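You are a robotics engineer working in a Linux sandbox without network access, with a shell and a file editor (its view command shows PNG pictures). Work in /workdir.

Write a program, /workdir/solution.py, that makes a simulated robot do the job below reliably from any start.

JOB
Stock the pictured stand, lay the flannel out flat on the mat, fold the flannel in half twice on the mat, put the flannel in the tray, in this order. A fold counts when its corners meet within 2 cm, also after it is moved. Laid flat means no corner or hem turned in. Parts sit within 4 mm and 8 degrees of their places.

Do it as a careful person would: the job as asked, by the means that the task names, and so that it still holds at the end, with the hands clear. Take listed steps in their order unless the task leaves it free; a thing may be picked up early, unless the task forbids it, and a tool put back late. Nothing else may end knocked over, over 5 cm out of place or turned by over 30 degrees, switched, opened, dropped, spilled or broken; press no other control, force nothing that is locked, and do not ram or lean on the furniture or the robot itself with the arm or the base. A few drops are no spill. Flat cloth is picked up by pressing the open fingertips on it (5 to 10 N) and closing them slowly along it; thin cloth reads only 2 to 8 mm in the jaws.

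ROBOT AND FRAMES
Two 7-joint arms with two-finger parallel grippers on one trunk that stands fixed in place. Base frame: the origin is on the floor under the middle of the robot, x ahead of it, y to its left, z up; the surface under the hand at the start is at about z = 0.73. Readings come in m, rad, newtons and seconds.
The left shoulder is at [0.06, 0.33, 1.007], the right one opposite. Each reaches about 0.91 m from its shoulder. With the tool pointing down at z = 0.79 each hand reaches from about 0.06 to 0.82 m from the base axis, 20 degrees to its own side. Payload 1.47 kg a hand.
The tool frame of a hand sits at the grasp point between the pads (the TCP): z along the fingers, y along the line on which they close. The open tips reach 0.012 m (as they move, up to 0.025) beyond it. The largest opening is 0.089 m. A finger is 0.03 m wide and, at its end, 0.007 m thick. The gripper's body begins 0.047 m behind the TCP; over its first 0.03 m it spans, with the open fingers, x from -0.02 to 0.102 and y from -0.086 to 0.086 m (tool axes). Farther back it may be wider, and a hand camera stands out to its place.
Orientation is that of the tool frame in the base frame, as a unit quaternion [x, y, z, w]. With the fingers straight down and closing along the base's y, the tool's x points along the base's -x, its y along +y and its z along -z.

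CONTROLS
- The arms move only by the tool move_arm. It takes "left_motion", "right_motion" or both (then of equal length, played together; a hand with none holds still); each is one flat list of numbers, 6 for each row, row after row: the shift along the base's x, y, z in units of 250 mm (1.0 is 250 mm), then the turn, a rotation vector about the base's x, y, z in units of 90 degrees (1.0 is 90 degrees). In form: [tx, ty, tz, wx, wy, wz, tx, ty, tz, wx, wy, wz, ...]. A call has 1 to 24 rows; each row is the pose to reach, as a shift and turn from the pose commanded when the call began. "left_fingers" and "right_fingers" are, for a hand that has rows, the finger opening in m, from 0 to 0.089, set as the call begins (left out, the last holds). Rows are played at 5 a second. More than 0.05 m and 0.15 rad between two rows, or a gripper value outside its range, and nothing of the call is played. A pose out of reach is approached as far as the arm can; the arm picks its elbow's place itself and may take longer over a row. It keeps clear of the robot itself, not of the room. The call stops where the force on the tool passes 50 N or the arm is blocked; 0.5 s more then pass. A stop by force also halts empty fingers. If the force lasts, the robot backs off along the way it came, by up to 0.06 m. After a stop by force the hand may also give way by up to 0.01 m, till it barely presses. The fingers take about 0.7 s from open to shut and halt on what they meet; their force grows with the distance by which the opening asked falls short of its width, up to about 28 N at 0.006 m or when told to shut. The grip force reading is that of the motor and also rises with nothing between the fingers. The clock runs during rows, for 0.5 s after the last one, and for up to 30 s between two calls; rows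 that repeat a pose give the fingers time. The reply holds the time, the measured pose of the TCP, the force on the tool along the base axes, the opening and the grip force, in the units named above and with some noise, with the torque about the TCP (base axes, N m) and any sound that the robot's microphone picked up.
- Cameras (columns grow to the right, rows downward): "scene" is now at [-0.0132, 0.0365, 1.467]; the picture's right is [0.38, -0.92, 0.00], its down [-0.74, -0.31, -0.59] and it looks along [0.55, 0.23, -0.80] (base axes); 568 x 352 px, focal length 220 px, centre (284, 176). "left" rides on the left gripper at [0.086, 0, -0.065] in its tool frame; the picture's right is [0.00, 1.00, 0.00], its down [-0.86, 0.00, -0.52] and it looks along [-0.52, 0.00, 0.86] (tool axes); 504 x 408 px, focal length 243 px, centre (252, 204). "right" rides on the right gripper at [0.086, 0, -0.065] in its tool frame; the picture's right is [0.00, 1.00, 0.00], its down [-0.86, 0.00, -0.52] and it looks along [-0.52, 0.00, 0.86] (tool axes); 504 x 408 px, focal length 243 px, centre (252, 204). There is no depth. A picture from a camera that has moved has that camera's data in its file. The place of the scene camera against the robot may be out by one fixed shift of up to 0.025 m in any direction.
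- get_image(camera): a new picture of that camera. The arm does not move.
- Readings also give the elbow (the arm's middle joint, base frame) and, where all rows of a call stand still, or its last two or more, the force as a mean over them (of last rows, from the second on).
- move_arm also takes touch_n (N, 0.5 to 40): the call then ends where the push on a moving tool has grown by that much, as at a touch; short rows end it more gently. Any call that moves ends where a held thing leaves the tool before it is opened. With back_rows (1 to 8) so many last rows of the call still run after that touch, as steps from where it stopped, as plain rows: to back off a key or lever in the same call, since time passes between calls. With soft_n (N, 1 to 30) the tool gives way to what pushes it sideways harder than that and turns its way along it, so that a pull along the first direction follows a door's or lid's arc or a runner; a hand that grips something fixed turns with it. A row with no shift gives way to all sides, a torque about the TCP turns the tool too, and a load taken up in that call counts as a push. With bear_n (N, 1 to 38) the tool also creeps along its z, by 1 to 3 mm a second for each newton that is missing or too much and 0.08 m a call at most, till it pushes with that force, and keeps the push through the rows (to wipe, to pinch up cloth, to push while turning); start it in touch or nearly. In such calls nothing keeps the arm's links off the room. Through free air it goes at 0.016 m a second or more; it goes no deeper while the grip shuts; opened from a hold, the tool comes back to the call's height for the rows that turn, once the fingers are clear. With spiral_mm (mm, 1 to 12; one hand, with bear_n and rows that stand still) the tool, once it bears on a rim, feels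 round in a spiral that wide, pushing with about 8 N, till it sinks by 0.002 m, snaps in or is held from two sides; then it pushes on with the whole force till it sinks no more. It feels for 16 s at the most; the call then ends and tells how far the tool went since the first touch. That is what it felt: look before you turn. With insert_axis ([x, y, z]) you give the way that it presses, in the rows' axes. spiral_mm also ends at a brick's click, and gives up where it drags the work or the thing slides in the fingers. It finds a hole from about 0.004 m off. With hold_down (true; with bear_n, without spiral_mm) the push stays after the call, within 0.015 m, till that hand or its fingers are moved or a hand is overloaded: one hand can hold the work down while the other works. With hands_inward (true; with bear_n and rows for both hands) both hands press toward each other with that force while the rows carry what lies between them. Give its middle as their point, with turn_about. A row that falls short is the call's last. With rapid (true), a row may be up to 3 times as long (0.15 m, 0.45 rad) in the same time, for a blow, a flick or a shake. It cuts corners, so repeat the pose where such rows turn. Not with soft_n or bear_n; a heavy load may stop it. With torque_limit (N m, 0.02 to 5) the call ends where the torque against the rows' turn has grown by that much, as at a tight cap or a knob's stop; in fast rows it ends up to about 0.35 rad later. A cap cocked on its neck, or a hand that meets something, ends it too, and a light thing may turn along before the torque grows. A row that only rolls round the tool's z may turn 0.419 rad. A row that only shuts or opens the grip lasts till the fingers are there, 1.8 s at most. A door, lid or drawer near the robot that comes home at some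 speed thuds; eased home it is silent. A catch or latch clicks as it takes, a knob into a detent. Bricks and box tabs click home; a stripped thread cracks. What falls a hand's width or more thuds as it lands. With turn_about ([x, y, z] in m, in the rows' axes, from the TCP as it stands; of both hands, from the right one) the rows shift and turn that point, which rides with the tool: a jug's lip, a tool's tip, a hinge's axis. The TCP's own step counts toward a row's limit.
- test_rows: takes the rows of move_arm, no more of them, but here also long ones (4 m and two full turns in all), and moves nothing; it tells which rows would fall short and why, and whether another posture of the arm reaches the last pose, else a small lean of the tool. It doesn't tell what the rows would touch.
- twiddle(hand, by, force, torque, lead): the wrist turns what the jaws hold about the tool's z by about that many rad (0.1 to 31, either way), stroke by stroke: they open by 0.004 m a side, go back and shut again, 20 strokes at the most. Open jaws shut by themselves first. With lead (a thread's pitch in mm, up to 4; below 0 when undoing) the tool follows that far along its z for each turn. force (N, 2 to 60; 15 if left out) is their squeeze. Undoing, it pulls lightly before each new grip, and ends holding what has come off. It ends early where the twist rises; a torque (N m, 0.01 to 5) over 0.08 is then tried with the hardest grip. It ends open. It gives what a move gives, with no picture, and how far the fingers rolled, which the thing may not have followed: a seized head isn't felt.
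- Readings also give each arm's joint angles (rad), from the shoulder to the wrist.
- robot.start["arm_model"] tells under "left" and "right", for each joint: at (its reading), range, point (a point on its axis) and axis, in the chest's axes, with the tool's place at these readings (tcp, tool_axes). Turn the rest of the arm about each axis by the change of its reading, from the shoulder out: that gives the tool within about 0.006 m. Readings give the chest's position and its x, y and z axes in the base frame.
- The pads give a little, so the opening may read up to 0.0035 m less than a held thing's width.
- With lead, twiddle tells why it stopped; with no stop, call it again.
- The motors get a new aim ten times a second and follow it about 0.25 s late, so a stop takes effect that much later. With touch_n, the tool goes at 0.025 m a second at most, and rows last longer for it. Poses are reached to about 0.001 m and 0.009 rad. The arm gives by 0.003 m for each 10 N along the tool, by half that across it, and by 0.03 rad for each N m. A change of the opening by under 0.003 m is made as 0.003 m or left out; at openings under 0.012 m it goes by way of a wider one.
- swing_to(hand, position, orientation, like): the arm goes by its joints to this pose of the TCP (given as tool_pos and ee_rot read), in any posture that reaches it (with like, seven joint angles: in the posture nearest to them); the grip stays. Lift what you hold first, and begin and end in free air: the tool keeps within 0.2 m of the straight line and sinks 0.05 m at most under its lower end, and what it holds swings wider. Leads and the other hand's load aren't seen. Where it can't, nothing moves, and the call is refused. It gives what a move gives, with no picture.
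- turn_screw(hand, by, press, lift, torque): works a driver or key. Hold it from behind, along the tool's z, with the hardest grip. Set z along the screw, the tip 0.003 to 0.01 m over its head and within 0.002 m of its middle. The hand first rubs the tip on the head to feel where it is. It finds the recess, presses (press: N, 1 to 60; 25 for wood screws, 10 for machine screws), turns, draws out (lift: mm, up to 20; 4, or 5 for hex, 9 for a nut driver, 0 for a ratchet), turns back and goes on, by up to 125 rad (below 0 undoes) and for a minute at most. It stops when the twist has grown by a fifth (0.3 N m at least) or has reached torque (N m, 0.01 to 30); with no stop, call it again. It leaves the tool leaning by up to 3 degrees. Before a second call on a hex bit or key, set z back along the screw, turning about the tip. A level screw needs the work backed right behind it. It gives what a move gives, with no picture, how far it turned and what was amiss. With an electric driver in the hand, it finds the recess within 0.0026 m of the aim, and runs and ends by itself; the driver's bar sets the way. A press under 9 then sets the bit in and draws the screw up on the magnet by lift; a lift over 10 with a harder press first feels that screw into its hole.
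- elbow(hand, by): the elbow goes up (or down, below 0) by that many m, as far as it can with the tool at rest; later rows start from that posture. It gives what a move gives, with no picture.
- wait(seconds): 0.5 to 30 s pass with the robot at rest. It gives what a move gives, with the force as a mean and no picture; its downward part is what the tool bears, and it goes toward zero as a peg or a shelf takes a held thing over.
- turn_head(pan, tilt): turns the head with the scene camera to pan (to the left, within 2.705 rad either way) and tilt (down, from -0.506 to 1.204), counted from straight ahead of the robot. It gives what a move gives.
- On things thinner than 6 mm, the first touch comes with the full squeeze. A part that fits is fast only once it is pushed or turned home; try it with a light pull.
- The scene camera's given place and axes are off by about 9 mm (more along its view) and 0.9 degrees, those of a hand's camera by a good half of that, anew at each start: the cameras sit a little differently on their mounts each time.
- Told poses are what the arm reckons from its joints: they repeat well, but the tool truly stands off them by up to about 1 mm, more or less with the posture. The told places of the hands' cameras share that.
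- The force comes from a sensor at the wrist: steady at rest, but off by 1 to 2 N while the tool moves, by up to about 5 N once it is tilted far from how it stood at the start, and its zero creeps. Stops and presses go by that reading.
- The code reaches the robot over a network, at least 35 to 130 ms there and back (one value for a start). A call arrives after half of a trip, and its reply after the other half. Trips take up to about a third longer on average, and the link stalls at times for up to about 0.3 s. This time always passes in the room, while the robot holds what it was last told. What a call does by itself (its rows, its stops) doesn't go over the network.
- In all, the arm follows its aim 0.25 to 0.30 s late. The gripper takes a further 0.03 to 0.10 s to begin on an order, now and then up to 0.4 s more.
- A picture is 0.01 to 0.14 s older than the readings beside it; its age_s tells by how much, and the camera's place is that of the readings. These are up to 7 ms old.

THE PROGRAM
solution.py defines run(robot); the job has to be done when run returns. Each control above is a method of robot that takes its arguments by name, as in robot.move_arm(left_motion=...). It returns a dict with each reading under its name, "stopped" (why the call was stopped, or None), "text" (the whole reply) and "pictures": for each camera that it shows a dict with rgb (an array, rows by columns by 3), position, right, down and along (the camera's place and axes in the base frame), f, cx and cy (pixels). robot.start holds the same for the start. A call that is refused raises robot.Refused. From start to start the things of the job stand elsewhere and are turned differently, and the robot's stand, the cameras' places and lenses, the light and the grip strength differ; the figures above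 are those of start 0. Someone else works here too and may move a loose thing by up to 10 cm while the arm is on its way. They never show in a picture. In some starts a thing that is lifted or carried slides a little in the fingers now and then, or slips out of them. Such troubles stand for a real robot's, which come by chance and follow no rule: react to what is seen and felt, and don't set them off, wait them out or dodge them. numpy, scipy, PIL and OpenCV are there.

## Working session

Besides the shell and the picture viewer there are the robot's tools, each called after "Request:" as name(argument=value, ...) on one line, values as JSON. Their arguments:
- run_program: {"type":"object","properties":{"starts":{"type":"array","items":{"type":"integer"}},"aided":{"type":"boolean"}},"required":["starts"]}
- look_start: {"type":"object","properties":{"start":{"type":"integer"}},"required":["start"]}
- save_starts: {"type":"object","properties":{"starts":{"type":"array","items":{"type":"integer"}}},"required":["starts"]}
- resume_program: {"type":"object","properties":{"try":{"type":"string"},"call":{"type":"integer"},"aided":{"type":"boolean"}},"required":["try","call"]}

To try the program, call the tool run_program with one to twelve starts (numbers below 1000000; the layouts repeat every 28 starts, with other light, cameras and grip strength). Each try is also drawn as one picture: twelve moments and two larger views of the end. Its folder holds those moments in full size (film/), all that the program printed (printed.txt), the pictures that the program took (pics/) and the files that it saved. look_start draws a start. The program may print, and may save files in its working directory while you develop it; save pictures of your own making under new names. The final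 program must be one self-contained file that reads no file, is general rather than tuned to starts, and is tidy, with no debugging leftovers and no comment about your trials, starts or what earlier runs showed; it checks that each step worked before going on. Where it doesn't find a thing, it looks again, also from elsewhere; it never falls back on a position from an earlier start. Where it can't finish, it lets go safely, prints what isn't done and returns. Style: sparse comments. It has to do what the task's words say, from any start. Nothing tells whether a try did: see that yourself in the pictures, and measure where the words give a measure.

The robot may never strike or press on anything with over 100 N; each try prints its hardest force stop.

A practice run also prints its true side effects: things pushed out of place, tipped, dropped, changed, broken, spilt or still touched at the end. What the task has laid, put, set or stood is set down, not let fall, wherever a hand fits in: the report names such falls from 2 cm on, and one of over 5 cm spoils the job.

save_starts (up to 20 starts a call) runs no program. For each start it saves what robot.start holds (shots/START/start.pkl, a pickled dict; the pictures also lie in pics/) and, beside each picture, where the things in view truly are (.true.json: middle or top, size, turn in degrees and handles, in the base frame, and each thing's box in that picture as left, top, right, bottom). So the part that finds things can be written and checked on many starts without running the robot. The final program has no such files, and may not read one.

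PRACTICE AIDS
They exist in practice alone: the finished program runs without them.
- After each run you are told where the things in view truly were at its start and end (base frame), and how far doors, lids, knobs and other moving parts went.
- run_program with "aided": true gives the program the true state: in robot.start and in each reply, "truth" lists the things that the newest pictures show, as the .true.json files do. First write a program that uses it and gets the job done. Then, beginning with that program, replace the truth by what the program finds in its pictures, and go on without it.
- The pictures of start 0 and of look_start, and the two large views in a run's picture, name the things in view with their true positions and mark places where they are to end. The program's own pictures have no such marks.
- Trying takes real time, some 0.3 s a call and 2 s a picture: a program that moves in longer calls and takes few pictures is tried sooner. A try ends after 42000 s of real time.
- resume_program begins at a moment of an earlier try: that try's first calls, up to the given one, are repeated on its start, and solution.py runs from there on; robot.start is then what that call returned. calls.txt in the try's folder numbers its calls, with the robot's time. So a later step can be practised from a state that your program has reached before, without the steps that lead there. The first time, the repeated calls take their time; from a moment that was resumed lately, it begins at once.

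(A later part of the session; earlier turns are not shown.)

Request:
run_program(starts=[56,57,59,60,61,64,65,66,67,69,70,74], aided=true)

```text
start 56: the program ran to its end; ended at 1001 s after 641 calls; force stops 0; side effects: none; picture: runs/035_start56/film.png
truly, at the start (base frame, m): polishing stand middle [0.632, 0.645, 0.751], turned -30.0 degrees; wax tin middle [0.445, 0.584, 0.756], turned -62.0 degrees; buffing block middle [0.362, 0.487, 0.756], turned -48.0 degrees; rouge bar middle [0.512, 0.53, 0.767], turned 122.0 degrees; wax tin lid middle [0.322, 0.665, 0.745], turned 9.0 degrees; flannel middle [0.484, 0.218, 0.748], its own corners [[0.351, 0.205, 0.731], [0.416, 0.176, 0.731], [0.568, 0.163, 0.731], [0.491, 0.354, 0.731]], 30% lying open; mat top [0.5, 0.245, 0.73], turned -90.0 degrees; cloth tray top [0.451, -0.131, 0.734], turned -93.0 degrees; tray middle [0.451, -0.131, 0.741], turned -93.0 degrees
truly, at the end (base frame, m): polishing stand middle [0.562, 0.645, 0.751], turned -32.0 degrees; buffing block middle [0.57, 0.64, 0.767], turned -31.0 degrees; wax tin lid middle [0.514, 0.674, 0.779], turned 8.0 degrees; flannel middle [0.437, 0.175, 0.739], its own corners [[0.51, 0.079, 0.739], [0.495, 0.079, 0.731], [0.531, 0.174, 0.734], [0.554, 0.188, 0.731]], 28% lying open; mat top [0.5, 0.245, 0.73], turned -90.0 degrees; cloth tray top [0.451, -0.131, 0.734], turned -93.0 degrees; tray middle [0.451, -0.131, 0.741], turned -93.0 degrees; leaflet middle [0.873, 0.256, 0.863], turned -72.0 degrees; polishing board middle [0.478, 0.599, 0.735], turned -93.0 degrees
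end t=1001 open 0.28 top 0.769 PAIRS 17 27 own 510,79,9 495,79,1 531,174,4 554,188,1

start 57: the program ran to its end; ended at 564 s after 379 calls; force stops 0; side effects: none; picture: runs/035_start57/film.png
truly, at the start (base frame, m): polishing stand middle [0.6, 0.567, 0.751], turned 71.0 degrees; wax tin middle [0.384, 0.608, 0.756], turned 141.0 degrees; buffing block middle [0.365, 0.518, 0.759], turned -33.0 degrees; rouge bar middle [0.282, 0.482, 0.767], turned 13.0 degrees; wax tin lid middle [0.298, 0.602, 0.745], turned -105.0 degrees; flannel middle [0.48, 0.206, 0.754], its own corners [[0.367, 0.249, 0.739], [0.41, 0.186, 0.731], [0.529, 0.117, 0.736], [0.544, 0.308, 0.732]], 19% lying open; mat top [0.45, 0.195, 0.73], turned -90.0 degrees; cloth tray top [0.414, -0.075, 0.734], turned -67.0 degrees; polishing board middle [0.428, 0.519, 0.735], turned -95.0 degrees; tray middle [0.414, -0.075, 0.741], turned -67.0 degrees
truly, at the end (base frame, m): polishing stand middle [0.56, 0.527, 0.751], turned 71.0 degrees; wax tin middle [0.542, 0.473, 0.764], turned 136.0 degrees; buffing block middle [0.563, 0.536, 0.767], turned -109.0 degrees; rouge bar middle [0.583, 0.592, 0.775], turned 72.0 degrees; wax tin lid middle [0.542, 0.473, 0.779], turned -109.0 degrees; flannel middle [0.405, -0.115, 0.737], its own corners [[0.482, -0.196, 0.735], [0.485, -0.193, 0.736], [0.486, -0.192, 0.737], [0.48, -0.19, 0.74]], 27% lying open; mat top [0.45, 0.195, 0.73], turned -90.0 degrees; cloth tray top [0.414, -0.113, 0.734], turned -90.0 degrees; polishing board middle [0.428, 0.519, 0.735], turned -95.0 degrees; tray middle [0.414, -0.113, 0.741], turned -90.0 degrees
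end t=564 open 0.27 top 0.748 ALL 8 own 482,-196,5 485,-193,6 486,-192,7 480,-190,10

start 59: the program ran to its end; ended at 1002 s after 658 calls; force stops 0; side effects: purple cloth is still touched; picture: runs/035_start59/film.png
truly, at the start (base frame, m): polishing stand middle [0.586, 0.549, 0.751], turned 43.0 degrees; wax tin middle [0.429, 0.472, 0.756], turned -113.0 degrees; buffing block middle [0.282, 0.49, 0.759], turned 106.0 degrees; wax tin lid middle [0.31, 0.637, 0.745], turned 153.0 degrees; flannel middle [0.465, 0.219, 0.754], its own corners [[0.339, 0.211, 0.735], [0.4, 0.179, 0.731], [0.556, 0.175, 0.731], [0.456, 0.347, 0.731]], 21% lying open; mat top [0.45, 0.195, 0.73], turned -90.0 degrees; cloth tray top [0.372, -0.139, 0.734], turned -96.0 degrees; polishing board middle [0.442, 0.546, 0.735], turned -87.0 degrees; tray middle [0.372, -0.139, 0.741], turned -96.0 degrees; leaflet middle [0.692, 0.118, 0.863], turned -97.0 degrees
truly, at the end (base frame, m): polishing stand middle [0.55, 0.572, 0.751], turned 67.0 degrees; rouge bar middle [0.577, 0.635, 0.775], turned 66.0 degrees; flannel middle [0.386, 0.235, 0.746], its own corners [[0.458, 0.254, 0.731], [0.465, 0.162, 0.732], [0.362, 0.171, 0.768], [0.359, 0.301, 0.756]], 27% lying open; mat top [0.45, 0.195, 0.73], turned -90.0 degrees; cloth tray top [0.373, -0.146, 0.734], turned -93.0 degrees; leaflet middle [0.727, 0.117, 0.863], turned -92.0 degrees; tray middle [0.373, -0.146, 0.741], turned -93.0 degrees; polishing board middle [0.442, 0.546, 0.735], turned -87.0 degrees
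end t=1002 open 0.27 top 0.788  own 458,254,1 465,162,2 362,171,38 359,301,26

start 60: the program ran to its end; ended at 1002 s after 625 calls; force stops 0; side effects: purple cloth is still touched; picture: runs/035_start60/film.png
truly, at the start (base frame, m): polishing stand middle [0.652, 0.615, 0.75], turned -10.0 degrees; wax tin middle [0.503, 0.517, 0.756], turned 178.0 degrees; buffing block middle [0.394, 0.469, 0.754], turned 103.0 degrees; rouge bar middle [0.299, 0.497, 0.757], turned 88.0 degrees; wax tin lid middle [0.302, 0.628, 0.743], turned -114.0 degrees; flannel middle [0.486, 0.227, 0.749], its own corners [[0.355, 0.25, 0.731], [0.403, 0.199, 0.731], [0.561, 0.151, 0.731], [0.536, 0.344, 0.732]], 27% lying open; mat top [0.5, 0.245, 0.73], turned -90.0 degrees; cloth tray top [0.496, -0.038, 0.734], turned -96.0 degrees; tray middle [0.496, -0.038, 0.741], turned -96.0 degrees
truly, at the end (base frame, m): polishing stand middle [0.552, 0.621, 0.751], turned -10.0 degrees; buffing block middle [0.561, 0.62, 0.767], turned 170.0 degrees; rouge bar middle [0.619, 0.609, 0.775], turned 80.0 degrees; flannel middle [0.726, 0.271, 0.97], its own corners [[0.745, 0.11, 0.84], [0.721, 0.433, 0.84], [0.74, 0.423, 0.962], [0.75, 0.133, 1.014]], 11% lying open; mat top [0.5, 0.245, 0.73], turned -90.0 degrees; cloth tray top [0.499, -0.077, 0.734], turned -91.0 degrees; leaflet middle [0.853, 0.296, 0.863], turned -105.0 degrees; tray middle [0.499, -0.077, 0.741], turned -91.0 degrees; polishing board middle [0.476, 0.595, 0.735], turned -89.0 degrees
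end t=1002 open 0.11 top 1.068  own 746,110,110 724,434,110 740,423,232 751,133,284

start 61: the program ran to its end; ended at 1005 s after 619 calls; force stops 0; side effects: purple cloth is still touched; picture: runs/035_start61/film.png
truly, at the start (base frame, m): polishing stand middle [0.535, 0.43, 0.751], turned -170.0 degrees; wax tin middle [0.579, 0.63, 0.756], turned -79.0 degrees; buffing block middle [0.313, 0.527, 0.759], turned -60.0 degrees; rouge bar middle [0.378, 0.465, 0.767], turned 94.0 degrees; wax tin lid middle [0.324, 0.616, 0.745], turned 105.0 degrees; flannel middle [0.459, 0.189, 0.75], its own corners [[0.328, 0.223, 0.74], [0.369, 0.171, 0.731], [0.485, 0.108, 0.731], [0.504, 0.307, 0.731]], 28% lying open; mat top [0.45, 0.195, 0.73], turned -90.0 degrees; cloth tray top [0.404, -0.158, 0.734], turned -117.0 degrees; tray middle [0.404, -0.158, 0.741], turned -117.0 degrees; polishing board middle [0.444, 0.544, 0.735], turned -96.0 degrees
truly, at the end (base frame, m): polishing stand middle [0.515, 0.466, 0.751], turned 178.0 degrees; flannel middle [0.432, 0.223, 0.732], its own corners [[0.269, 0.068, 0.731], [0.587, 0.091, 0.741], [0.593, 0.379, 0.731], [0.263, 0.365, 0.748]], 90% lying open; mat top [0.45, 0.195, 0.73], turned -90.0 degrees; cloth tray top [0.405, -0.177, 0.734], turned -112.0 degrees; leaflet middle [0.811, 0.295, 0.863], turned -109.0 degrees; polishing board middle [0.445, 0.544, 0.735], turned -96.0 degrees; tray middle [0.405, -0.177, 0.741], turned -112.0 degrees
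end t=1005 open 0.9 top 0.749  own 269,68,1 587,91,11 593,379,1 263,365,18

start 64: the program ran to its end; ended at 1001 s after 659 calls; force stops 0; side effects: purple cloth is still touched; picture: runs/035_start64/film.png
truly, at the start (base frame, m): polishing stand middle [0.594, 0.54, 0.751], turned 161.0 degrees; wax tin middle [0.401, 0.611, 0.756], turned 171.0 degrees; buffing block middle [0.494, 0.675, 0.759], turned -61.0 degrees; rouge bar middle [0.456, 0.588, 0.767], turned 163.0 degrees; wax tin lid middle [0.368, 0.471, 0.742], turned -12.0 degrees; flannel middle [0.471, 0.216, 0.753], its own corners [[0.352, 0.258, 0.746], [0.387, 0.207, 0.731], [0.538, 0.13, 0.731], [0.542, 0.33, 0.733]], 21% lying open; mat top [0.45, 0.245, 0.73], turned -90.0 degrees; cloth tray top [0.461, -0.056, 0.734], turned -122.0 degrees; tray middle [0.461, -0.056, 0.741], turned -122.0 degrees; polishing board middle [0.425, 0.59, 0.735], turned -90.0 degrees; leaflet middle [0.812, 0.206, 0.863], turned -97.0 degrees
truly, at the end (base frame, m): polishing stand middle [0.508, 0.52, 0.751], turned -176.0 degrees; wax tin middle [0.563, 0.524, 0.764], turned 174.0 degrees; buffing block middle [0.498, 0.52, 0.767], turned 4.0 degrees; rouge bar middle [0.44, 0.516, 0.775], turned -176.0 degrees; wax tin lid middle [0.563, 0.524, 0.779], turned -7.0 degrees; flannel middle [0.449, 0.269, 0.732], its own corners [[0.615, 0.422, 0.742], [0.611, 0.131, 0.731], [0.281, 0.116, 0.735], [0.288, 0.407, 0.748]], 90% lying open; mat top [0.45, 0.245, 0.73], turned -90.0 degrees; leaflet middle [0.812, 0.206, 0.863], turned -97.0 degrees; polishing board middle [0.425, 0.59, 0.735], turned -90.0 degrees; tray middle [0.458, -0.096, 0.741], turned -97.0 degrees
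end t=1001 open 0.9 top 0.748  own 615,422,12 611,131,1 281,116,5 288,407,18

start 65: the program ran to its end; ended at 1000 s after 652 calls; force stops 1, the hardest at 77 N; side effects: purple cloth is still touched; picture: runs/035_start65/film.png
truly, at the start (base frame, m): polishing stand middle [0.544, 0.441, 0.751], turned 112.0 degrees; wax tin middle [0.351, 0.54, 0.756], turned 143.0 degrees; buffing block middle [0.469, 0.633, 0.759], turned -161.0 degrees; rouge bar middle [0.32, 0.615, 0.767], turned -33.0 degrees; wax tin lid middle [0.261, 0.484, 0.743], turned 64.0 degrees; flannel middle [0.437, 0.196, 0.755], its own corners [[0.329, 0.242, 0.745], [0.36, 0.18, 0.731], [0.507, 0.123, 0.731], [0.497, 0.309, 0.731]], 18% lying open; mat top [0.45, 0.195, 0.73], turned -90.0 degrees; cloth tray top [0.412, -0.164, 0.734], turned -92.0 degrees; tray middle [0.412, -0.164, 0.741], turned -92.0 degrees; leaflet middle [0.727, 0.088, 0.863], turned -75.0 degrees; polishing board middle [0.435, 0.534, 0.735], turned -86.0 degrees
truly, at the end (base frame, m): polishing stand middle [0.517, 0.492, 0.751], turned 158.0 degrees; wax tin middle [0.569, 0.471, 0.764], turned 137.0 degrees; buffing block middle [0.509, 0.495, 0.767], turned 158.0 degrees; rouge bar middle [0.454, 0.518, 0.775], turned -21.0 degrees; wax tin lid middle [0.569, 0.471, 0.779], turned 55.0 degrees; flannel middle [0.391, 0.179, 0.734], its own corners [[0.298, 0.356, 0.737], [0.275, 0.057, 0.755], [0.499, 0.006, 0.747], [0.54, 0.315, 0.731]], 81% lying open; mat top [0.45, 0.195, 0.73], turned -90.0 degrees; cloth tray top [0.412, -0.164, 0.734], turned -92.0 degrees; tray middle [0.412, -0.164, 0.741], turned -92.0 degrees; polishing board middle [0.435, 0.534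, 0.735], turned -86.0 degrees; leaflet middle [0.774, 0.098, 0.863], turned -82.0 degrees
end t=1000 open 0.81 top 0.762  own 298,356,7 275,57,25 499,6,17 540,315,1

start 66: the program ran to its end; ended at 1002 s after 651 calls; force stops 0; side effects: purple cloth is still touched; picture: runs/035_start66/film.png
truly, at the start (base frame, m): polishing stand middle [0.65, 0.664, 0.751], turned -51.0 degrees; wax tin middle [0.44, 0.584, 0.756], turned 99.0 degrees; buffing block middle [0.335, 0.614, 0.759], turned 164.0 degrees; rouge bar middle [0.5, 0.61, 0.767], turned 114.0 degrees; wax tin lid middle [0.339, 0.526, 0.741], turned 52.0 degrees; flannel middle [0.563, 0.304, 0.749], its own corners [[0.439, 0.368, 0.746], [0.483, 0.309, 0.731], [0.604, 0.194, 0.731], [0.647, 0.417, 0.731]], 30% lying open; mat top [0.5, 0.295, 0.73], turned -90.0 degrees; cloth tray top [0.469, -0.051, 0.734], turned -75.0 degrees; tray middle [0.469, -0.051, 0.741], turned -75.0 degrees; polishing board middle [0.487, 0.654, 0.735], turned -85.0 degrees; leaflet middle [0.801, 0.176, 0.863], turned -103.0 degrees
truly, at the end (base frame, m): polishing stand middle [0.61, 0.653, 0.751], turned -61.0 degrees; rouge bar middle [0.644, 0.594, 0.775], turned 119.0 degrees; flannel middle [0.411, 0.263, 0.739], its own corners [[0.374, 0.463, 0.749], [0.517, 0.255, 0.731], [0.305, 0.141, 0.734], [0.491, 0.266, 0.731]], 40% lying open; mat top [0.5, 0.295, 0.73], turned -90.0 degrees; cloth tray top [0.468, -0.044, 0.734], turned -89.0 degrees; polishing board middle [0.487, 0.654, 0.735], turned -85.0 degrees; tray middle [0.468, -0.044, 0.741], turned -89.0 degrees
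end t=1002 open 0.4 top 0.767  own 374,463,19 517,255,1 305,141,4 491,266,1

start 67: the program ran to its end; ended at 1001 s after 631 calls; force stops 0; side effects: none; picture: runs/035_start67/film.png
truly, at the start (base frame, m): polishing stand middle [0.487, 0.755, 0.75], turned -57.0 degrees; wax tin middle [0.304, 0.59, 0.756], turned 176.0 degrees; buffing block middle [0.504, 0.59, 0.759], turned 116.0 degrees; rouge bar middle [0.262, 0.78, 0.741], turned 178.0 degrees; wax tin lid middle [0.326, 0.724, 0.745], turned 113.0 degrees; flannel middle [0.538, 0.326, 0.753], its own corners [[0.417, 0.348, 0.745], [0.468, 0.295, 0.731], [0.631, 0.266, 0.731], [0.558, 0.435, 0.735]], 19% lying open; mat top [0.45, 0.295, 0.73], turned -90.0 degrees; cloth tray top [0.47, 0.021, 0.734], turned -80.0 degrees; tray middle [0.47, 0.021, 0.741], turned -80.0 degrees; polishing board middle [0.425, 0.641, 0.735], turned -90.0 degrees
truly, at the end (base frame, m): polishing stand middle [0.485, 0.711, 0.751], turned -12.0 degrees; buffing block middle [0.494, 0.709, 0.767], turned 168.0 degrees; rouge bar middle [0.552, 0.698, 0.775], turned -102.0 degrees; flannel middle [0.402, 0.303, 0.732], its own corners [[0.519, 0.11, 0.731], [0.287, 0.17, 0.731], [0.294, 0.494, 0.731], [0.589, 0.432, 0.731]], 88% lying open; mat top [0.45, 0.295, 0.73], turned -90.0 degrees; cloth tray top [0.472, -0.019, 0.734], turned -90.0 degrees; polishing board middle [0.425, 0.641, 0.735], turned -90.0 degrees; tray middle [0.472, -0.019, 0.741], turned -90.0 degrees
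end t=1001 open 0.88 top 0.747  own 519,110,1 287,170,1 294,494,1 589,432,1

start 69: the program ran to its end; ended at 1001 s after 633 calls; force stops 0; side effects: purple cloth is still touched; picture: runs/035_start69/film.png
truly, at the start (base frame, m): polishing stand middle [0.549, 0.441, 0.751], turned 107.0 degrees; wax tin middle [0.515, 0.638, 0.753], turned -19.0 degrees; buffing block middle [0.243, 0.655, 0.754], turned 135.0 degrees; rouge bar middle [0.374, 0.539, 0.767], turned 128.0 degrees; wax tin lid middle [0.396, 0.459, 0.745], turned -48.0 degrees; flannel middle [0.498, 0.21, 0.749], its own corners [[0.377, 0.275, 0.745], [0.407, 0.194, 0.731], [0.537, 0.125, 0.731], [0.553, 0.316, 0.731]], 26% lying open; mat top [0.45, 0.195, 0.73], turned -90.0 degrees; cloth tray top [0.4, -0.177, 0.734], turned -92.0 degrees; polishing board middle [0.422, 0.534, 0.735], turned -97.0 degrees; tray middle [0.4, -0.177, 0.741], turned -92.0 degrees; leaflet middle [0.716, 0.101, 0.863], turned -95.0 degrees
truly, at the end (base frame, m): polishing stand middle [0.509, 0.503, 0.751], turned 131.0 degrees; buffing block middle [0.243, 0.655, 0.754], turned 135.0 degrees; rouge bar middle [0.374, 0.539, 0.767], turned 128.0 degrees; wax tin lid middle [0.544, 0.46, 0.779], turned -52.0 degrees; flannel middle [0.297, 0.249, 0.739], its own corners [[0.227, 0.066, 0.78], [0.461, 0.278, 0.749], [0.353, 0.261, 0.748], [0.28, 0.28, 0.731]], 45% lying open; mat top [0.45, 0.195, 0.73], turned -90.0 degrees; cloth tray top [0.4, -0.177, 0.734], turned -92.0 degrees; polishing board middle [0.422, 0.534, 0.735], turned -97.0 degrees; tray middle [0.4, -0.177, 0.741], turned -92.0 degrees; leaflet middle [0.805, 0.087, 0.863], turned -95.0 degrees
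end t=1001 open 0.45 top 0.78  own 227,66,50 461,278,19 353,261,18 280,280,1

start 70: the program ran to its end; ended at 602 s after 404 calls; force stops 0; side effects: none; picture: runs/035_start70/film.png
truly, at the start (base frame, m): polishing stand middle [0.581, 0.645, 0.75], turned 93.0 degrees; wax tin middle [0.422, 0.709, 0.753], turned 68.0 degrees; buffing block middle [0.413, 0.578, 0.759], turned 36.0 degrees; rouge bar middle [0.373, 0.502, 0.767], turned -65.0 degrees; wax tin lid middle [0.326, 0.588, 0.745], turned -116.0 degrees; flannel middle [0.475, 0.293, 0.751], its own corners [[0.346, 0.301, 0.735], [0.396, 0.266, 0.731], [0.542, 0.213, 0.731], [0.522, 0.406, 0.732]], 25% lying open; mat top [0.45, 0.245, 0.73], turned -90.0 degrees; cloth tray top [0.383, 0.001, 0.734], turned -97.0 degrees; tray middle [0.383, 0.001, 0.741], turned -97.0 degrees; polishing board middle [0.406, 0.593, 0.735], turned -93.0 degrees; leaflet middle [0.727, 0.257, 0.863], turned -90.0 degrees
truly, at the end (base frame, m): polishing stand middle [0.536, 0.604, 0.751], turned 93.0 degrees; buffing block middle [0.537, 0.614, 0.767], turned 93.0 degrees; rouge bar middle [0.532, 0.671, 0.775], turned -87.0 degrees; wax tin lid middle [0.539, 0.548, 0.779], turned -113.0 degrees; flannel middle [0.375, -0.031, 0.738], its own corners [[0.459, -0.104, 0.735], [0.464, -0.1, 0.735], [0.466, -0.102, 0.736], [0.444, -0.11, 0.744]], 27% lying open; mat top [0.45, 0.245, 0.73], turned -90.0 degrees; cloth tray top [0.383, -0.036, 0.734], turned -91.0 degrees; polishing board middle [0.406, 0.593, 0.735], turned -93.0 degrees; tray middle [0.383, -0.036, 0.741], turned -91.0 degrees
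end t=602 open 0.27 top 0.759 ALL 25 own 459,-104,5 464,-100,5 466,-102,6 444,-110,14

start 74: the program ran to its end; ended at 1006 s after 633 calls; force stops 0; side effects: purple cloth is still touched; picture: runs/035_start74/film.png
truly, at the start (base frame, m): polishing stand middle [0.533, 0.454, 0.751], turned -91.0 degrees; wax tin middle [0.566, 0.621, 0.756], turned 124.0 degrees; buffing block middle [0.302, 0.535, 0.759], turned 95.0 degrees; rouge bar middle [0.363, 0.501, 0.767], turned -136.0 degrees; wax tin lid middle [0.304, 0.61, 0.745], turned 61.0 degrees; flannel middle [0.51, 0.175, 0.753], its own corners [[0.413, 0.238, 0.731], [0.435, 0.162, 0.731], [0.571, 0.091, 0.731], [0.58, 0.275, 0.731]], 20% lying open; mat top [0.45, 0.195, 0.73], turned -90.0 degrees; cloth tray top [0.469, -0.055, 0.734], turned -108.0 degrees; polishing board middle [0.425, 0.54, 0.735], turned -90.0 degrees; tray middle [0.469, -0.055, 0.741], turned -108.0 degrees
truly, at the end (base frame, m): polishing stand middle [0.467, 0.521, 0.751], turned -91.0 degrees; buffing block middle [0.467, 0.512, 0.767], turned 89.0 degrees; rouge bar middle [0.466, 0.453, 0.775], turned -91.0 degrees; flannel middle [0.337, 0.257, 0.737], its own corners [[0.433, 0.421, 0.748], [0.473, 0.125, 0.746], [0.264, 0.105, 0.732], [0.281, 0.4, 0.754]], 56% lying open; mat top [0.45, 0.195, 0.73], turned -90.0 degrees; cloth tray top [0.473, -0.089, 0.734], turned -91.0 degrees; polishing board middle [0.425, 0.54, 0.735], turned -90.0 degrees; tray middle [0.473, -0.089, 0.741], turned -91.0 degrees
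end t=1006 open 0.56 top 0.765  own 433,421,18 473,125,16 264,105,2 281,400,24
```

```bash
cd /workdir; for s in 56 57 59 60 61 64; do echo "== $s"; grep -E "STOCKED|STEP|outline|choose|Trouble|!!" runs/035_start$s/log.txt | sed -e 's/np.float64//g' -e 's/array//g' | cut -c1-175; done
```

```text
== 56
STOCKED t=230
outline 0.301 uneven 237.0 [0.2474 0.183 ] open 0.3 top 0.802  own 351,205,1 416,176,1 568,163,1 491,354,1
choose 3.63 [('right', ([0.3508, 0.2047]), (-2.34), np.True_, 'c0[0, 0, 1]'), ('left', ([0.4908, 0.3548]), (-1.89), np.True_, 'c3[0, -1, 1]')]
outline 0.714 uneven 95.8 [0.2904 0.3383] open 0.71 top 0.764  own 335,72,1 572,148,7 658,357,1 323,345,1
STEP lay the flannel out flat -> 0 t=313
choose 2.06 [('right', ([0.3188, 0.0732]), (-4.99), np.True_, 'c0[16, -1, 1]'), ('left', ([0.3236, 0.3476]), (-1.52), np.True_, 'c3[-1, -3, 1]')]
outline 0.781 uneven 73.3 [0.3011 0.3379] open 0.77 top 0.759  own 320,83,1 584,103,29 640,376,1 336,353,1
STEP lay the flannel out flat -> 0 t=388
choose 1.89 [('left', ([0.641 , 0.3763]), (-1.57), np.True_, 'c2[-1, 0, 1]'), ('right', ([0.5902, 0.0903]), (-4.66), np.True_, 'c1[-6, 13, 29]')]
outline 1.011 uneven 2.6 [0.3396 0.3402] open 0.99 top 0.742  own 647,26,1 315,40,5 324,371,11 652,360,12
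STEP lay the flannel out flat -> 1 t=460
outline 0.515 uneven 167.4 [0.1722 0.3415] open 0.51 top 0.744 PAIRS 5 7 own 669,73,2 333,75,6 329,77,1 665,76,1
STEP fold the flannel once -> 2 t=509
outline 0.294 uneven 236.4 [0.1937 0.2121] open 0.29 top 0.763 PAIRS 3 18 own 513,78,1 495,76,2 551,159,4 552,162,3
STEP fold the flannel again -> 0 t=560
outline 0.320 uneven 227.9 [0.1916 0.2743] open 0.31 top 0.782  own 442,140,6 604,156,2 624,253,8 575,294,1
STEP lay the flannel out flat -> 0 t=589
outline 0.199 uneven 285.4 [0.1759 0.1753] open 0.19 top 0.798  own 518,169,24 483,166,34 570,217,11 478,288,55
STEP lay the flannel out flat -> 0 t=622
choose 4.95 [('left', ([0.5755, 0.2161]), (-2.52), np.True_, 'c2[-5, 1, 11]'), ('right', ([0.3967, 0.1445]), (-2.97), np.True_, 'c1[86, 22, 34]')]
outline 0.605 uneven 132.2 [0.3195 0.2907] open 0.6 top 0.765  own 491,22,6 378,75,23 325,378,1 573,289,9
STEP lay the flannel out flat -> 0 t=692
choose 1.77 [('right', ([0.2894, 0.0549]), (-2.09), np.True_, 'c1[89, 20, 23]'), ('left', ([0.3285, 0.3762]), (-2.42), np.True_, 'c2[-3, 2, 1]')]
outline 0.726 uneven 91.9 [0.316  0.3057] open 0.72 top 0.761  own 538,32,1 363,144,7 328,384,1 590,324,9
STEP lay the flannel out flat -> 0 t=750
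choose 1.41 [('right', ([0.5388, 0.0136]), (-4.95), np.True_, 'c0[-1, 18, 1]'), ('left', ([0.5943, 0.3259]), (-1.66), np.True_, 'c3[-4, -2, 9]')]
outline 0.979 uneven 23.5 [0.3435 0.3349] open 0.95 top 0.749  own 326,66,19 652,54,3 651,384,1 322,369,4
STEP lay the flannel out flat -> 0 t=820
choose 0.76 [('right', ([0.655 , 0.0504]), (-4.66), np.True_, 'c1[-3, 4, 3]'), ('left', ([0.656 , 0.3856]), (-1.6), np.True_, 'c2[-5, -2, 1]')]
outline 1.005 uneven 2.3 [0.3398 0.3453] open 0.98 top 0.744  own 651,46,10 324,48,12 320,380,12 652,374,7
STEP lay the flannel out flat -> 1 t=896
outline 0.512 uneven 167.1 [0.1716 0.342 ] open 0.52 top 0.749 PAIRS 11 21 own 665,72,8 338,73,19 328,75,1 666,80,1
STEP fold the flannel once -> 2 t=945
outline 0.286 uneven 239.3 [0.1882 0.2139] open 0.28 top 0.769 PAIRS 17 27 own 510,79,9 495,79,1 531,174,4 554,188,1
STEP fold the flannel again -> 0 t=998
    if s.last['t'] > 1000: raise Trouble('time cap')
<run_path>.Trouble: time cap
== 57
STOCKED t=207
outline 0.195 uneven 276.5 [0.1744 0.1919] open 0.19 top 0.803  own 367,249,9 410,186,1 529,117,6 544,308,2
choose 2.35 [('right', ([0.3715, 0.2464]), (-2.95), np.False_, 'c0[-4, 3, 9]'), ('left', ([0.5532, 0.3124]), (-2.89), np.True_, 'c3[-9, -4, 2]')]
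outline 0.844 uneven 81.5 [0.3349 0.3282] open 0.84 top 0.767  own 277,75,1 595,155,7 462,410,1 232,389,9
STEP lay the flannel out flat -> 0 t=331
choose 1.53 [('right', ([0.2757, 0.0758]), (-3.0), np.True_, 'c0[1, -1, 1]'), ('left', ([0.5963, 0.1547]), (-2.76), np.True_, 'c1[-1, 0, 7]')]
outline 1.010 uneven 8.3 [0.3403 0.3396] open 1.0 top 0.742  own 281,49,10 283,382,10 613,377,9 608,50,1
STEP lay the flannel out flat -> 1 t=402
outline 0.509 uneven 171.8 [0.1714 0.3396] open 0.49 top 0.745 PAIRS 5 6 own 282,73,5 283,77,1 618,75,1 614,73,3
STEP fold the flannel once -> 2 t=452
outline 0.261 uneven 247.5 [0.174 0.174] open 0.26 top 0.748 ALL 13 own 466,71,1 475,79,1 477,78,2 470,76,5
STEP fold the flannel again -> 3 t=505
outline 0.258 uneven 248.4 [0.1703 0.174 ] open 0.27 top 0.748 ALL 8 own 482,-196,5 485,-193,6 486,-192,7 480,-190,10
STEP put the flannel in the tray -> 4 t=562
== 59
STOCKED t=227
outline 0.209 uneven 267.4 [0.2011 0.1867] open 0.21 top 0.822  own 339,211,5 400,179,1 556,175,1 456,347,1
choose 2.37 [('right', ([0.3393, 0.2097]), (-2.68), np.False_, 'c0[0, 1, 5]'), ('left', ([0.4622, 0.3505]), (-1.99), np.True_, 'c3[-6, -4, 1]')]
outline 0.784 uneven 129.8 [0.3335 0.3174] open 0.79 top 0.767  own 228,46,1 520,159,7 373,426,1 214,342,-57
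STEP lay the flannel out flat -> 0 t=377
choose 2.12 [('right', ([0.2261, 0.0436]), (-2.88), np.True_, 'c0[2, 2, 1]'), ('left', ([0.5223, 0.1583]), (-2.64), np.True_, 'c1[-2, 1, 7]')]
outline 1.017 uneven 9.0 [0.3397 0.3444] open 1.0 top 0.746  own 221,47,11 220,379,10 554,380,1 542,60,16
STEP lay the flannel out flat -> 1 t=451
outline 0.514 uneven 171.1 [0.1715 0.3473] open 0.49 top 0.748 PAIRS 8 24 own 218,74,9 219,75,1 556,74,1 542,83,18
STEP fold the flannel once -> 2 t=499
outline 0.297 uneven 238.2 [0.2015 0.2129] open 0.29 top 0.764 PAIRS 32 38 own 448,61,1 481,148,1 511,150,11 463,93,15
STEP fold the flannel again -> 0 t=547
outline 0.300 uneven 234.5 [0.1691 0.2345] open 0.29 top 0.768  own 493,153,1 430,217,6 396,258,1 354,146,15
STEP lay the flannel out flat -> 0 t=576
choose 3.23 [('right', ([0.2787, 0.1105]), (-2.79), np.True_, 'c3[75, 36, 15]'), ('left', ([0.4972, 0.1448]), (-2.9), np.True_, 'c0[-4, 8, 1]')]
outline 0.430 uneven 239.2 [0.2445 0.311 ] open 0.42 top 0.767  own 191,331,7 280,297,5 475,256,1 221,158,1
STEP lay the flannel out flat -> 0 t=645
outline 0.239 uneven 255.0 [0.1762 0.2112] open 0.23 top 0.785  own 414,271,14 288,274,38 420,223,1 417,153,1
STEP lay the flannel out flat -> 0 t=680
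choose 3.09 [('left', ([0.4125, 0.2747]), (-2.04), np.True_, 'c0[2, -4, 14]'), ('right', ([0.4279, 0.1051]), (-4.87), np.True_, 'c3[-11, 48, 1]')]
outline 0.360 uneven 242.9 [0.3154 0.2255] open 0.35 top 0.784  own 230,372,6 411,246,13 292,232,9 287,90,1
STEP lay the flannel out flat -> 0 t=761
choose 4.32 [('right', ([0.2144, 0.3631]), (-2.85), np.True_, 'c0[16, 9, 6]'), ('left', ([0.4273, 0.3233]), (-3.33), np.True_, 'c1[-16, -77, 13]')]
outline 0.697 uneven 111.1 [0.2935 0.3271] open 0.68 top 0.764  own 226,55,22 238,347,2 457,243,1 517,123,17
STEP lay the flannel out flat -> 0 t=836
choose 3.65 [('right', ([0.2221, 0.0458]), (-2.77), np.True_, 'c0[4, 9, 22]'), ('left', ([0.5293, 0.1204]), (-2.61), np.True_, 'c3[-12, 3, 17]')]
outline 0.976 uneven 38.8 [0.3362 0.3462] open 0.96 top 0.747  own 204,65,4 471,99,1 555,377,1 236,372,1
STEP lay the flannel out flat -> 0 t=911
choose 6.75 None
outline 0.228 uneven 273.7 [0.2165 0.1676] open 0.21 top 0.78 PAIRS 20 59 own 346,197,3 390,158,1 427,278,23 431,288,6
STEP lay the flannel out flat -> 0 t=941
outline 0.280 uneven 241.2 [0.1593 0.279 ] open 0.27 top 0.773  own 458,254,1 461,163,17 383,193,40 359,302,26
STEP lay the flannel out flat -> 0 t=973
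choose 3.04 [('left', ([0.2675, 0.1678]), (-2.84), np.True_, 'c2[115, 25, 40]'), ('right', ([0.4648, 0.1591]), (-3.1), np.True_, 'c1[-4, 4, 17]')]
    if s.last['t'] > 1000: raise Trouble('time cap')
<run_path>.Trouble: time cap
== 60
STOCKED t=240
outline 0.280 uneven 246.7 [0.1869 0.2478] open 0.27 top 0.792  own 355,250,1 403,199,1 561,151,1 536,344,2
choose 3.42 [('right', ([0.3583, 0.2461]), (-2.44), np.True_, 'c0[-3, 4, 1]'), ('left', ([0.5366, 0.3435]), (-2.09), np.True_, 'c3[-1, 0, 2]')]
outline 0.215 uneven 283.2 [0.2012 0.1578] open 0.21 top 0.799 PAIRS 14 50 own 527,288,4 634,321,1 553,337,7 540,336,1
STEP lay the flannel out flat -> 0 t=344
choose 10.06 None
outline 0.258 uneven 248.5 [0.1519 0.2428] open 0.25 top 0.786  own 452,266,1 542,293,1 410,321,1 352,307,1
STEP lay the flannel out flat -> 0 t=374
choose 6.70 [('left', ([0.5623, 0.262 ]), (-2.72), np.True_, 'c1[-20, 31, 1]'), ('right', ([0.3756, 0.1878]), (-2.7), np.True_, 'c0[76, 78, 1]')]
outline 0.581 uneven 172.2 [0.317  0.3135] open 0.56 top 0.774  own 424,170,2 340,393,14 568,252,8 379,66,23
STEP lay the flannel out flat -> 0 t=451
choose 3.09 [('left', ([0.5721, 0.2515]), (-2.35), np.True_, 'c2[-4, 0, 8]'), ('right', ([0.3801, 0.0519]), (-4.64), np.True_, 'c3[-1, 14, 23]')]
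outline 0.968 uneven 31.3 [0.3384 0.3389] open 0.94 top 0.759  own 588,54,1 638,376,12 314,421,1 287,142,1
STEP lay the flannel out flat -> 0 t=520
choose 2.00 [('left', ([0.6446, 0.3793]), (-1.69), np.True_, 'c1[-7, -3, 12]'), ('right', ([0.5894, 0.0529]), (-4.94), np.True_, 'c0[-1, 1, 1]')]
outline 1.006 uneven 17.0 [0.339  0.3403] open 0.98 top 0.754  own 318,109,10 316,440,5 644,442,4 632,134,24
STEP lay the flannel out flat -> 0 t=594
choose 0.23 [('right', ([0.3149, 0.1033]), (-4.66), np.True_, 'c0[3, 6, 10]'), ('left', ([0.3089, 0.438 ]), (-1.56), np.True_, 'c1[7, 2, 5]')]
outline 1.011 uneven 16.1 [0.3415 0.34  ] open 0.99 top 0.754  own 331,106,3 325,440,1 656,449,4 649,139,24
STEP lay the flannel out flat -> 0 t=662
choose 1.14 [('right', ([0.3299, 0.1035]), (-4.68), np.True_, 'c0[1, 3, 3]'), ('left', ([0.3239, 0.4426]), (-1.65), np.True_, 'c1[1, -3, 1]')]
outline 1.007 uneven 15.0 [0.3408 0.3394] open 0.99 top 0.754  own 316,111,9 288,439,1 615,472,4 628,160,24
STEP lay the flannel out flat -> 1 t=735
outline 0.525 uneven 179.5 [0.1835 0.3586] open 0.53 top 0.757 PAIRS 38 48 own 305,131,9 332,104,13 660,121,1 621,133,27
STEP fold the flannel once -> 2 t=800
outline 0.294 uneven 245.3 [0.2071 0.2203] open 0.3 top 0.767 PAIRS 28 31 own 504,136,1 524,241,1 554,232,1 486,140,22
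STEP fold the flannel again -> 0 t=850
outline 0.335 uneven 222.9 [0.182  0.2888] open 0.32 top 0.788  own 576,232,1 597,335,10 539,265,11 420,218,32
STEP lay the flannel out flat -> 0 t=879
choose 4.14 [('left', ([0.5889, 0.2397]), (-2.51), np.True_, 'c0[-13, -8, 1]'), ('right', ([0.3676, 0.1879]), (-3.09), np.True_, 'c3[52, 30, 32]')]
outline 0.733 uneven 102.6 [0.2566 0.3403] open 0.71 top 0.762  own 334,397,3 655,383,1 618,244,1 338,178,1
STEP lay the flannel out flat -> 0 t=944
choose 1.69 [('left', ([0.6498, 0.1484]), (-6.4), np.True_, 'c2[-32, 96, 1]'), ('right', ([0.3167, 0.1482]), (-3.03), np.True_, 'c3[21, 30, 1]')]
    step(outline)
    if s.last['t'] > 1000: raise Trouble('time cap')
<run_path>.Trouble: time cap
== 61
STOCKED t=230
outline 0.279 uneven 242.2 [0.1851 0.2428] open 0.28 top 0.793  own 328,223,10 369,171,1 485,108,1 504,307,1
choose 2.61 [('right', ([0.4843, 0.1054]), (0.41), np.False_, 'c2[1, 3, 1]'), ('left', ([0.3244, 0.2177]), (-3.09), np.False_, 'c0[4, 5, 10]')]
outline 0.480 uneven 206.0 [0.2843 0.335 ] open 0.48 top 0.767  own 267,387,5 499,172,1 271,75,1 472,160,7
STEP lay the flannel out flat -> 0 t=344
choose 4.99 [('left', ([0.2637, 0.3832]), (-0.01), np.True_, 'c0[3, 4, 5]'), ('right', ([0.5111, 0.1861]), (-3.85), np.True_, 'c1[-12, -14, 1]')]
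outline 1.010 uneven 3.2 [0.3391 0.3416] open 0.99 top 0.746  own 274,369,4 267,42,16 593,21,1 605,354,1
STEP lay the flannel out flat -> 1 t=418
outline 0.510 uneven 169.2 [0.1699 0.342 ] open 0.49 top 0.749 PAIRS 9 23 own 255,79,1 268,74,19 594,73,2 588,79,1
STEP fold the flannel once -> 2 t=485
outline 0.294 uneven 236.4 [0.2009 0.2044] open 0.3 top 0.761 PAIRS 13 26 own 506,162,1 448,67,1 473,74,1 508,149,1
STEP fold the flannel again -> 0 t=539
outline 0.321 uneven 271.1 [0.1581 0.3241] open 0.32 top 0.778  own 620,247,1 500,154,3 379,133,1 525,212,20
STEP lay the flannel out flat -> 0 t=570
choose 4.81 [('right', ([0.309 , 0.1351]), (-3.28), np.True_, 'c2[70, -2, 1]'), ('left', ([0.5105, 0.1539]), (-2.89), np.True_, 'c1[-11, 0, 3]')]
outline 0.453 uneven 269.5 [0.4203 0.2168] open 0.46 top 0.766  own 523,383,1 297,312,28 217,106,15 275,356,1
STEP lay the flannel out flat -> 0 t=647
outline 0.261 uneven 249.1 [0.1711 0.2121] open 0.26 top 0.796  own 445,257,1 393,236,1 530,132,1 477,193,1
STEP lay the flannel out flat -> 0 t=680
choose 4.13 [('right', ([0.309 , 0.2679]), (-3.01), np.True_, 'c1[84, -32, 1]'), ('left', ([0.4964, 0.2662]), (-3.05), np.True_, 'c0[-51, -9, 1]')]
outline 0.477 uneven 200.0 [0.3653 0.1881] open 0.47 top 0.763  own 387,37,1 375,98,21 327,400,1 413,371,1
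STEP lay the flannel out flat -> 0 t=755
choose 2.18 [('left', ([0.4138, 0.3717]), (-1.55), np.True_, 'c3[-1, -1, 1]'), ('right', ([0.3898, 0.0355]), (-4.91), np.True_, 'c0[-3, 1, 1]')]
outline 0.593 uneven 196.6 [0.3397 0.2842] open 0.58 top 0.761  own 243,58,30 267,72,9 538,227,1 270,372,13
STEP lay the flannel out flat -> 0 t=832
choose 2.17 [('left', ([0.266 , 0.3725]), (-1.27), np.True_, 'c3[4, 0, 13]'), ('right', ([0.2375, 0.0466]), (-4.7), np.True_, 'c0[5, 11, 30]')]
outline 0.581 uneven 180.6 [0.3346 0.2839] open 0.58 top 0.761  own 241,57,1 294,68,4 515,180,13 276,377,12
STEP lay the flannel out flat -> 0 t=908
choose 2.47 [('left', ([0.2706, 0.3804]), (-1.54), np.True_, 'c3[5, -3, 12]'), ('right', ([0.2429, 0.0534]), (-4.83), np.True_, 'c0[-2, 4, 1]')]
outline 0.994 uneven 9.4 [0.3409 0.3377] open 0.98 top 0.747  own 269,52,1 586,76,11 584,395,1 259,376,17
STEP lay the flannel out flat -> 1 t=979
ir, outline):
    if s.last['t'] > 1000: raise Trouble('time cap')
<run_path>.Trouble: time cap
== 64
STOCKED t=255
outline 0.208 uneven 273.1 [0.1807 0.2118] open 0.21 top 0.804  own 352,258,16 387,207,1 538,130,1 542,330,3
choose 2.22 [('right', ([0.3638, 0.2495]), (-3.24), np.False_, 'c0[-12, 8, 16]'), ('left', ([0.5481, 0.3288]), (-2.46), np.True_, 'c3[-6, 1, 3]')]
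outline 0.811 uneven 64.3 [0.3241 0.3284] open 0.8 top 0.767  own 270,120,1 591,190,3 486,423,1 242,398,1
STEP lay the flannel out flat -> 0 t=360
choose 2.76 [('left', ([0.592 , 0.1894]), (-2.72), np.True_, 'c1[-1, 1, 3]'), ('right', ([0.2688, 0.1211]), (-3.29), np.True_, 'c0[1, -1, 1]')]
outline 0.819 uneven 63.8 [0.3239 0.3301] open 0.82 top 0.767  own 273,118,1 595,187,1 489,423,1 242,398,1
STEP lay the flannel out flat -> 0 t=394
choose 3.28 [('right', ([0.2722, 0.1176]), (-2.74), np.True_, 'c0[1, 0, 1]'), ('left', ([0.5904, 0.1879]), (-2.81), np.True_, 'c1[5, -1, 1]')]
outline 0.984 uneven 11.1 [0.3371 0.3397] open 0.98 top 0.742  own 255,98,10 271,423,10 605,418,3 575,85,2
STEP lay the flannel out flat -> 1 t=464
outline 0.504 uneven 171.6 [0.1704 0.3448] open 0.51 top 0.743 PAIRS 9 13 own 280,110,13 283,113,5 621,111,1 609,113,6
STEP fold the flannel once -> 2 t=512
outline 0.290 uneven 238.8 [0.1917 0.2072] open 0.3 top 0.76 ALL 84 own 463,107,1 490,187,1 514,173,1 467,123,2
STEP fold the flannel again -> 0 t=560
outline 0.282 uneven 240.6 [0.1876 0.2358] open 0.28 top 0.788  own 554,175,1 550,278,1 505,355,1 416,180,29
STEP lay the flannel out flat -> 0 t=590
outline 0.223 uneven 271.8 [0.1676 0.2223] open 0.22 top 0.783 PAIRS 27 40 own 546,280,1 428,234,1 462,233,22 474,250,5
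STEP lay the flannel out flat -> 0 t=628
choose 4.51 [('left', ([0.5765, 0.3067]), (-2.35), np.True_, 'c0[-31, -27, 1]'), ('right', ([0.4125, 0.1986]), (-2.51), np.True_, 'c1[15, 35, 1]')]
outline 0.547 uneven 160.3 [0.264  0.3151] open 0.54 top 0.779  own 291,378,24 282,167,37 349,178,1 584,335,1
STEP lay the flannel out flat -> 0 t=690
choose 2.49 [('right', ([0.2414, 0.1624]), (-2.04), np.True_, 'c1[41, 5, 37]'), ('left', ([0.2809, 0.4044]), (-1.88), np.True_, 'c0[10, -26, 24]')]
outline 0.621 uneven 147.5 [0.2745 0.3231] open 0.61 top 0.766  own 301,402,21 362,164,19 441,236,1 604,347,1
STEP lay the flannel out flat -> 0 t=754
choose 3.06 [('right', ([0.2814, 0.1483]), (-4.92), np.True_, 'c1[81, 16, 19]'), ('left', ([0.296, 0.415]), (-2.02), np.True_, 'c0[5, -13, 21]')]
outline 0.747 uneven 90.4 [0.3035 0.3269] open 0.73 top 0.754  own 247,416,4 327,123,7 488,94,1 550,353,1
STEP lay the flannel out flat -> 0 t=823
choose 1.74 [('right', ([0.4874, 0.0669]), (-4.97), np.True_, 'c2[1, 27, 1]'), ('left', ([0.5507, 0.3538]), (-1.72), np.True_, 'c3[-1, -1, 1]')]
outline 0.969 uneven 18.5 [0.3408 0.3337] open 0.96 top 0.746  own 604,388,16 582,70,1 261,68,3 283,389,14
STEP lay the flannel out flat -> 0 t=896
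choose 1.35 [('right', ([0.2599, 0.0723]), (-4.8), np.True_, 'c2[1, -4, 3]'), ('left', ([0.2781, 0.3916]), (-1.62), np.True_, 'c3[5, -3, 14]')]
outline 0.980 uneven 14.6 [0.3394 0.3354] open 0.97 top 0.747  own 610,437,16 609,115,1 278,103,7 287,421,17
STEP lay the flannel out flat -> 1 t=968
ir, outline):
    if s.last['t'] > 1000: raise Trouble('time cap')
<run_path>.Trouble: time cap
```

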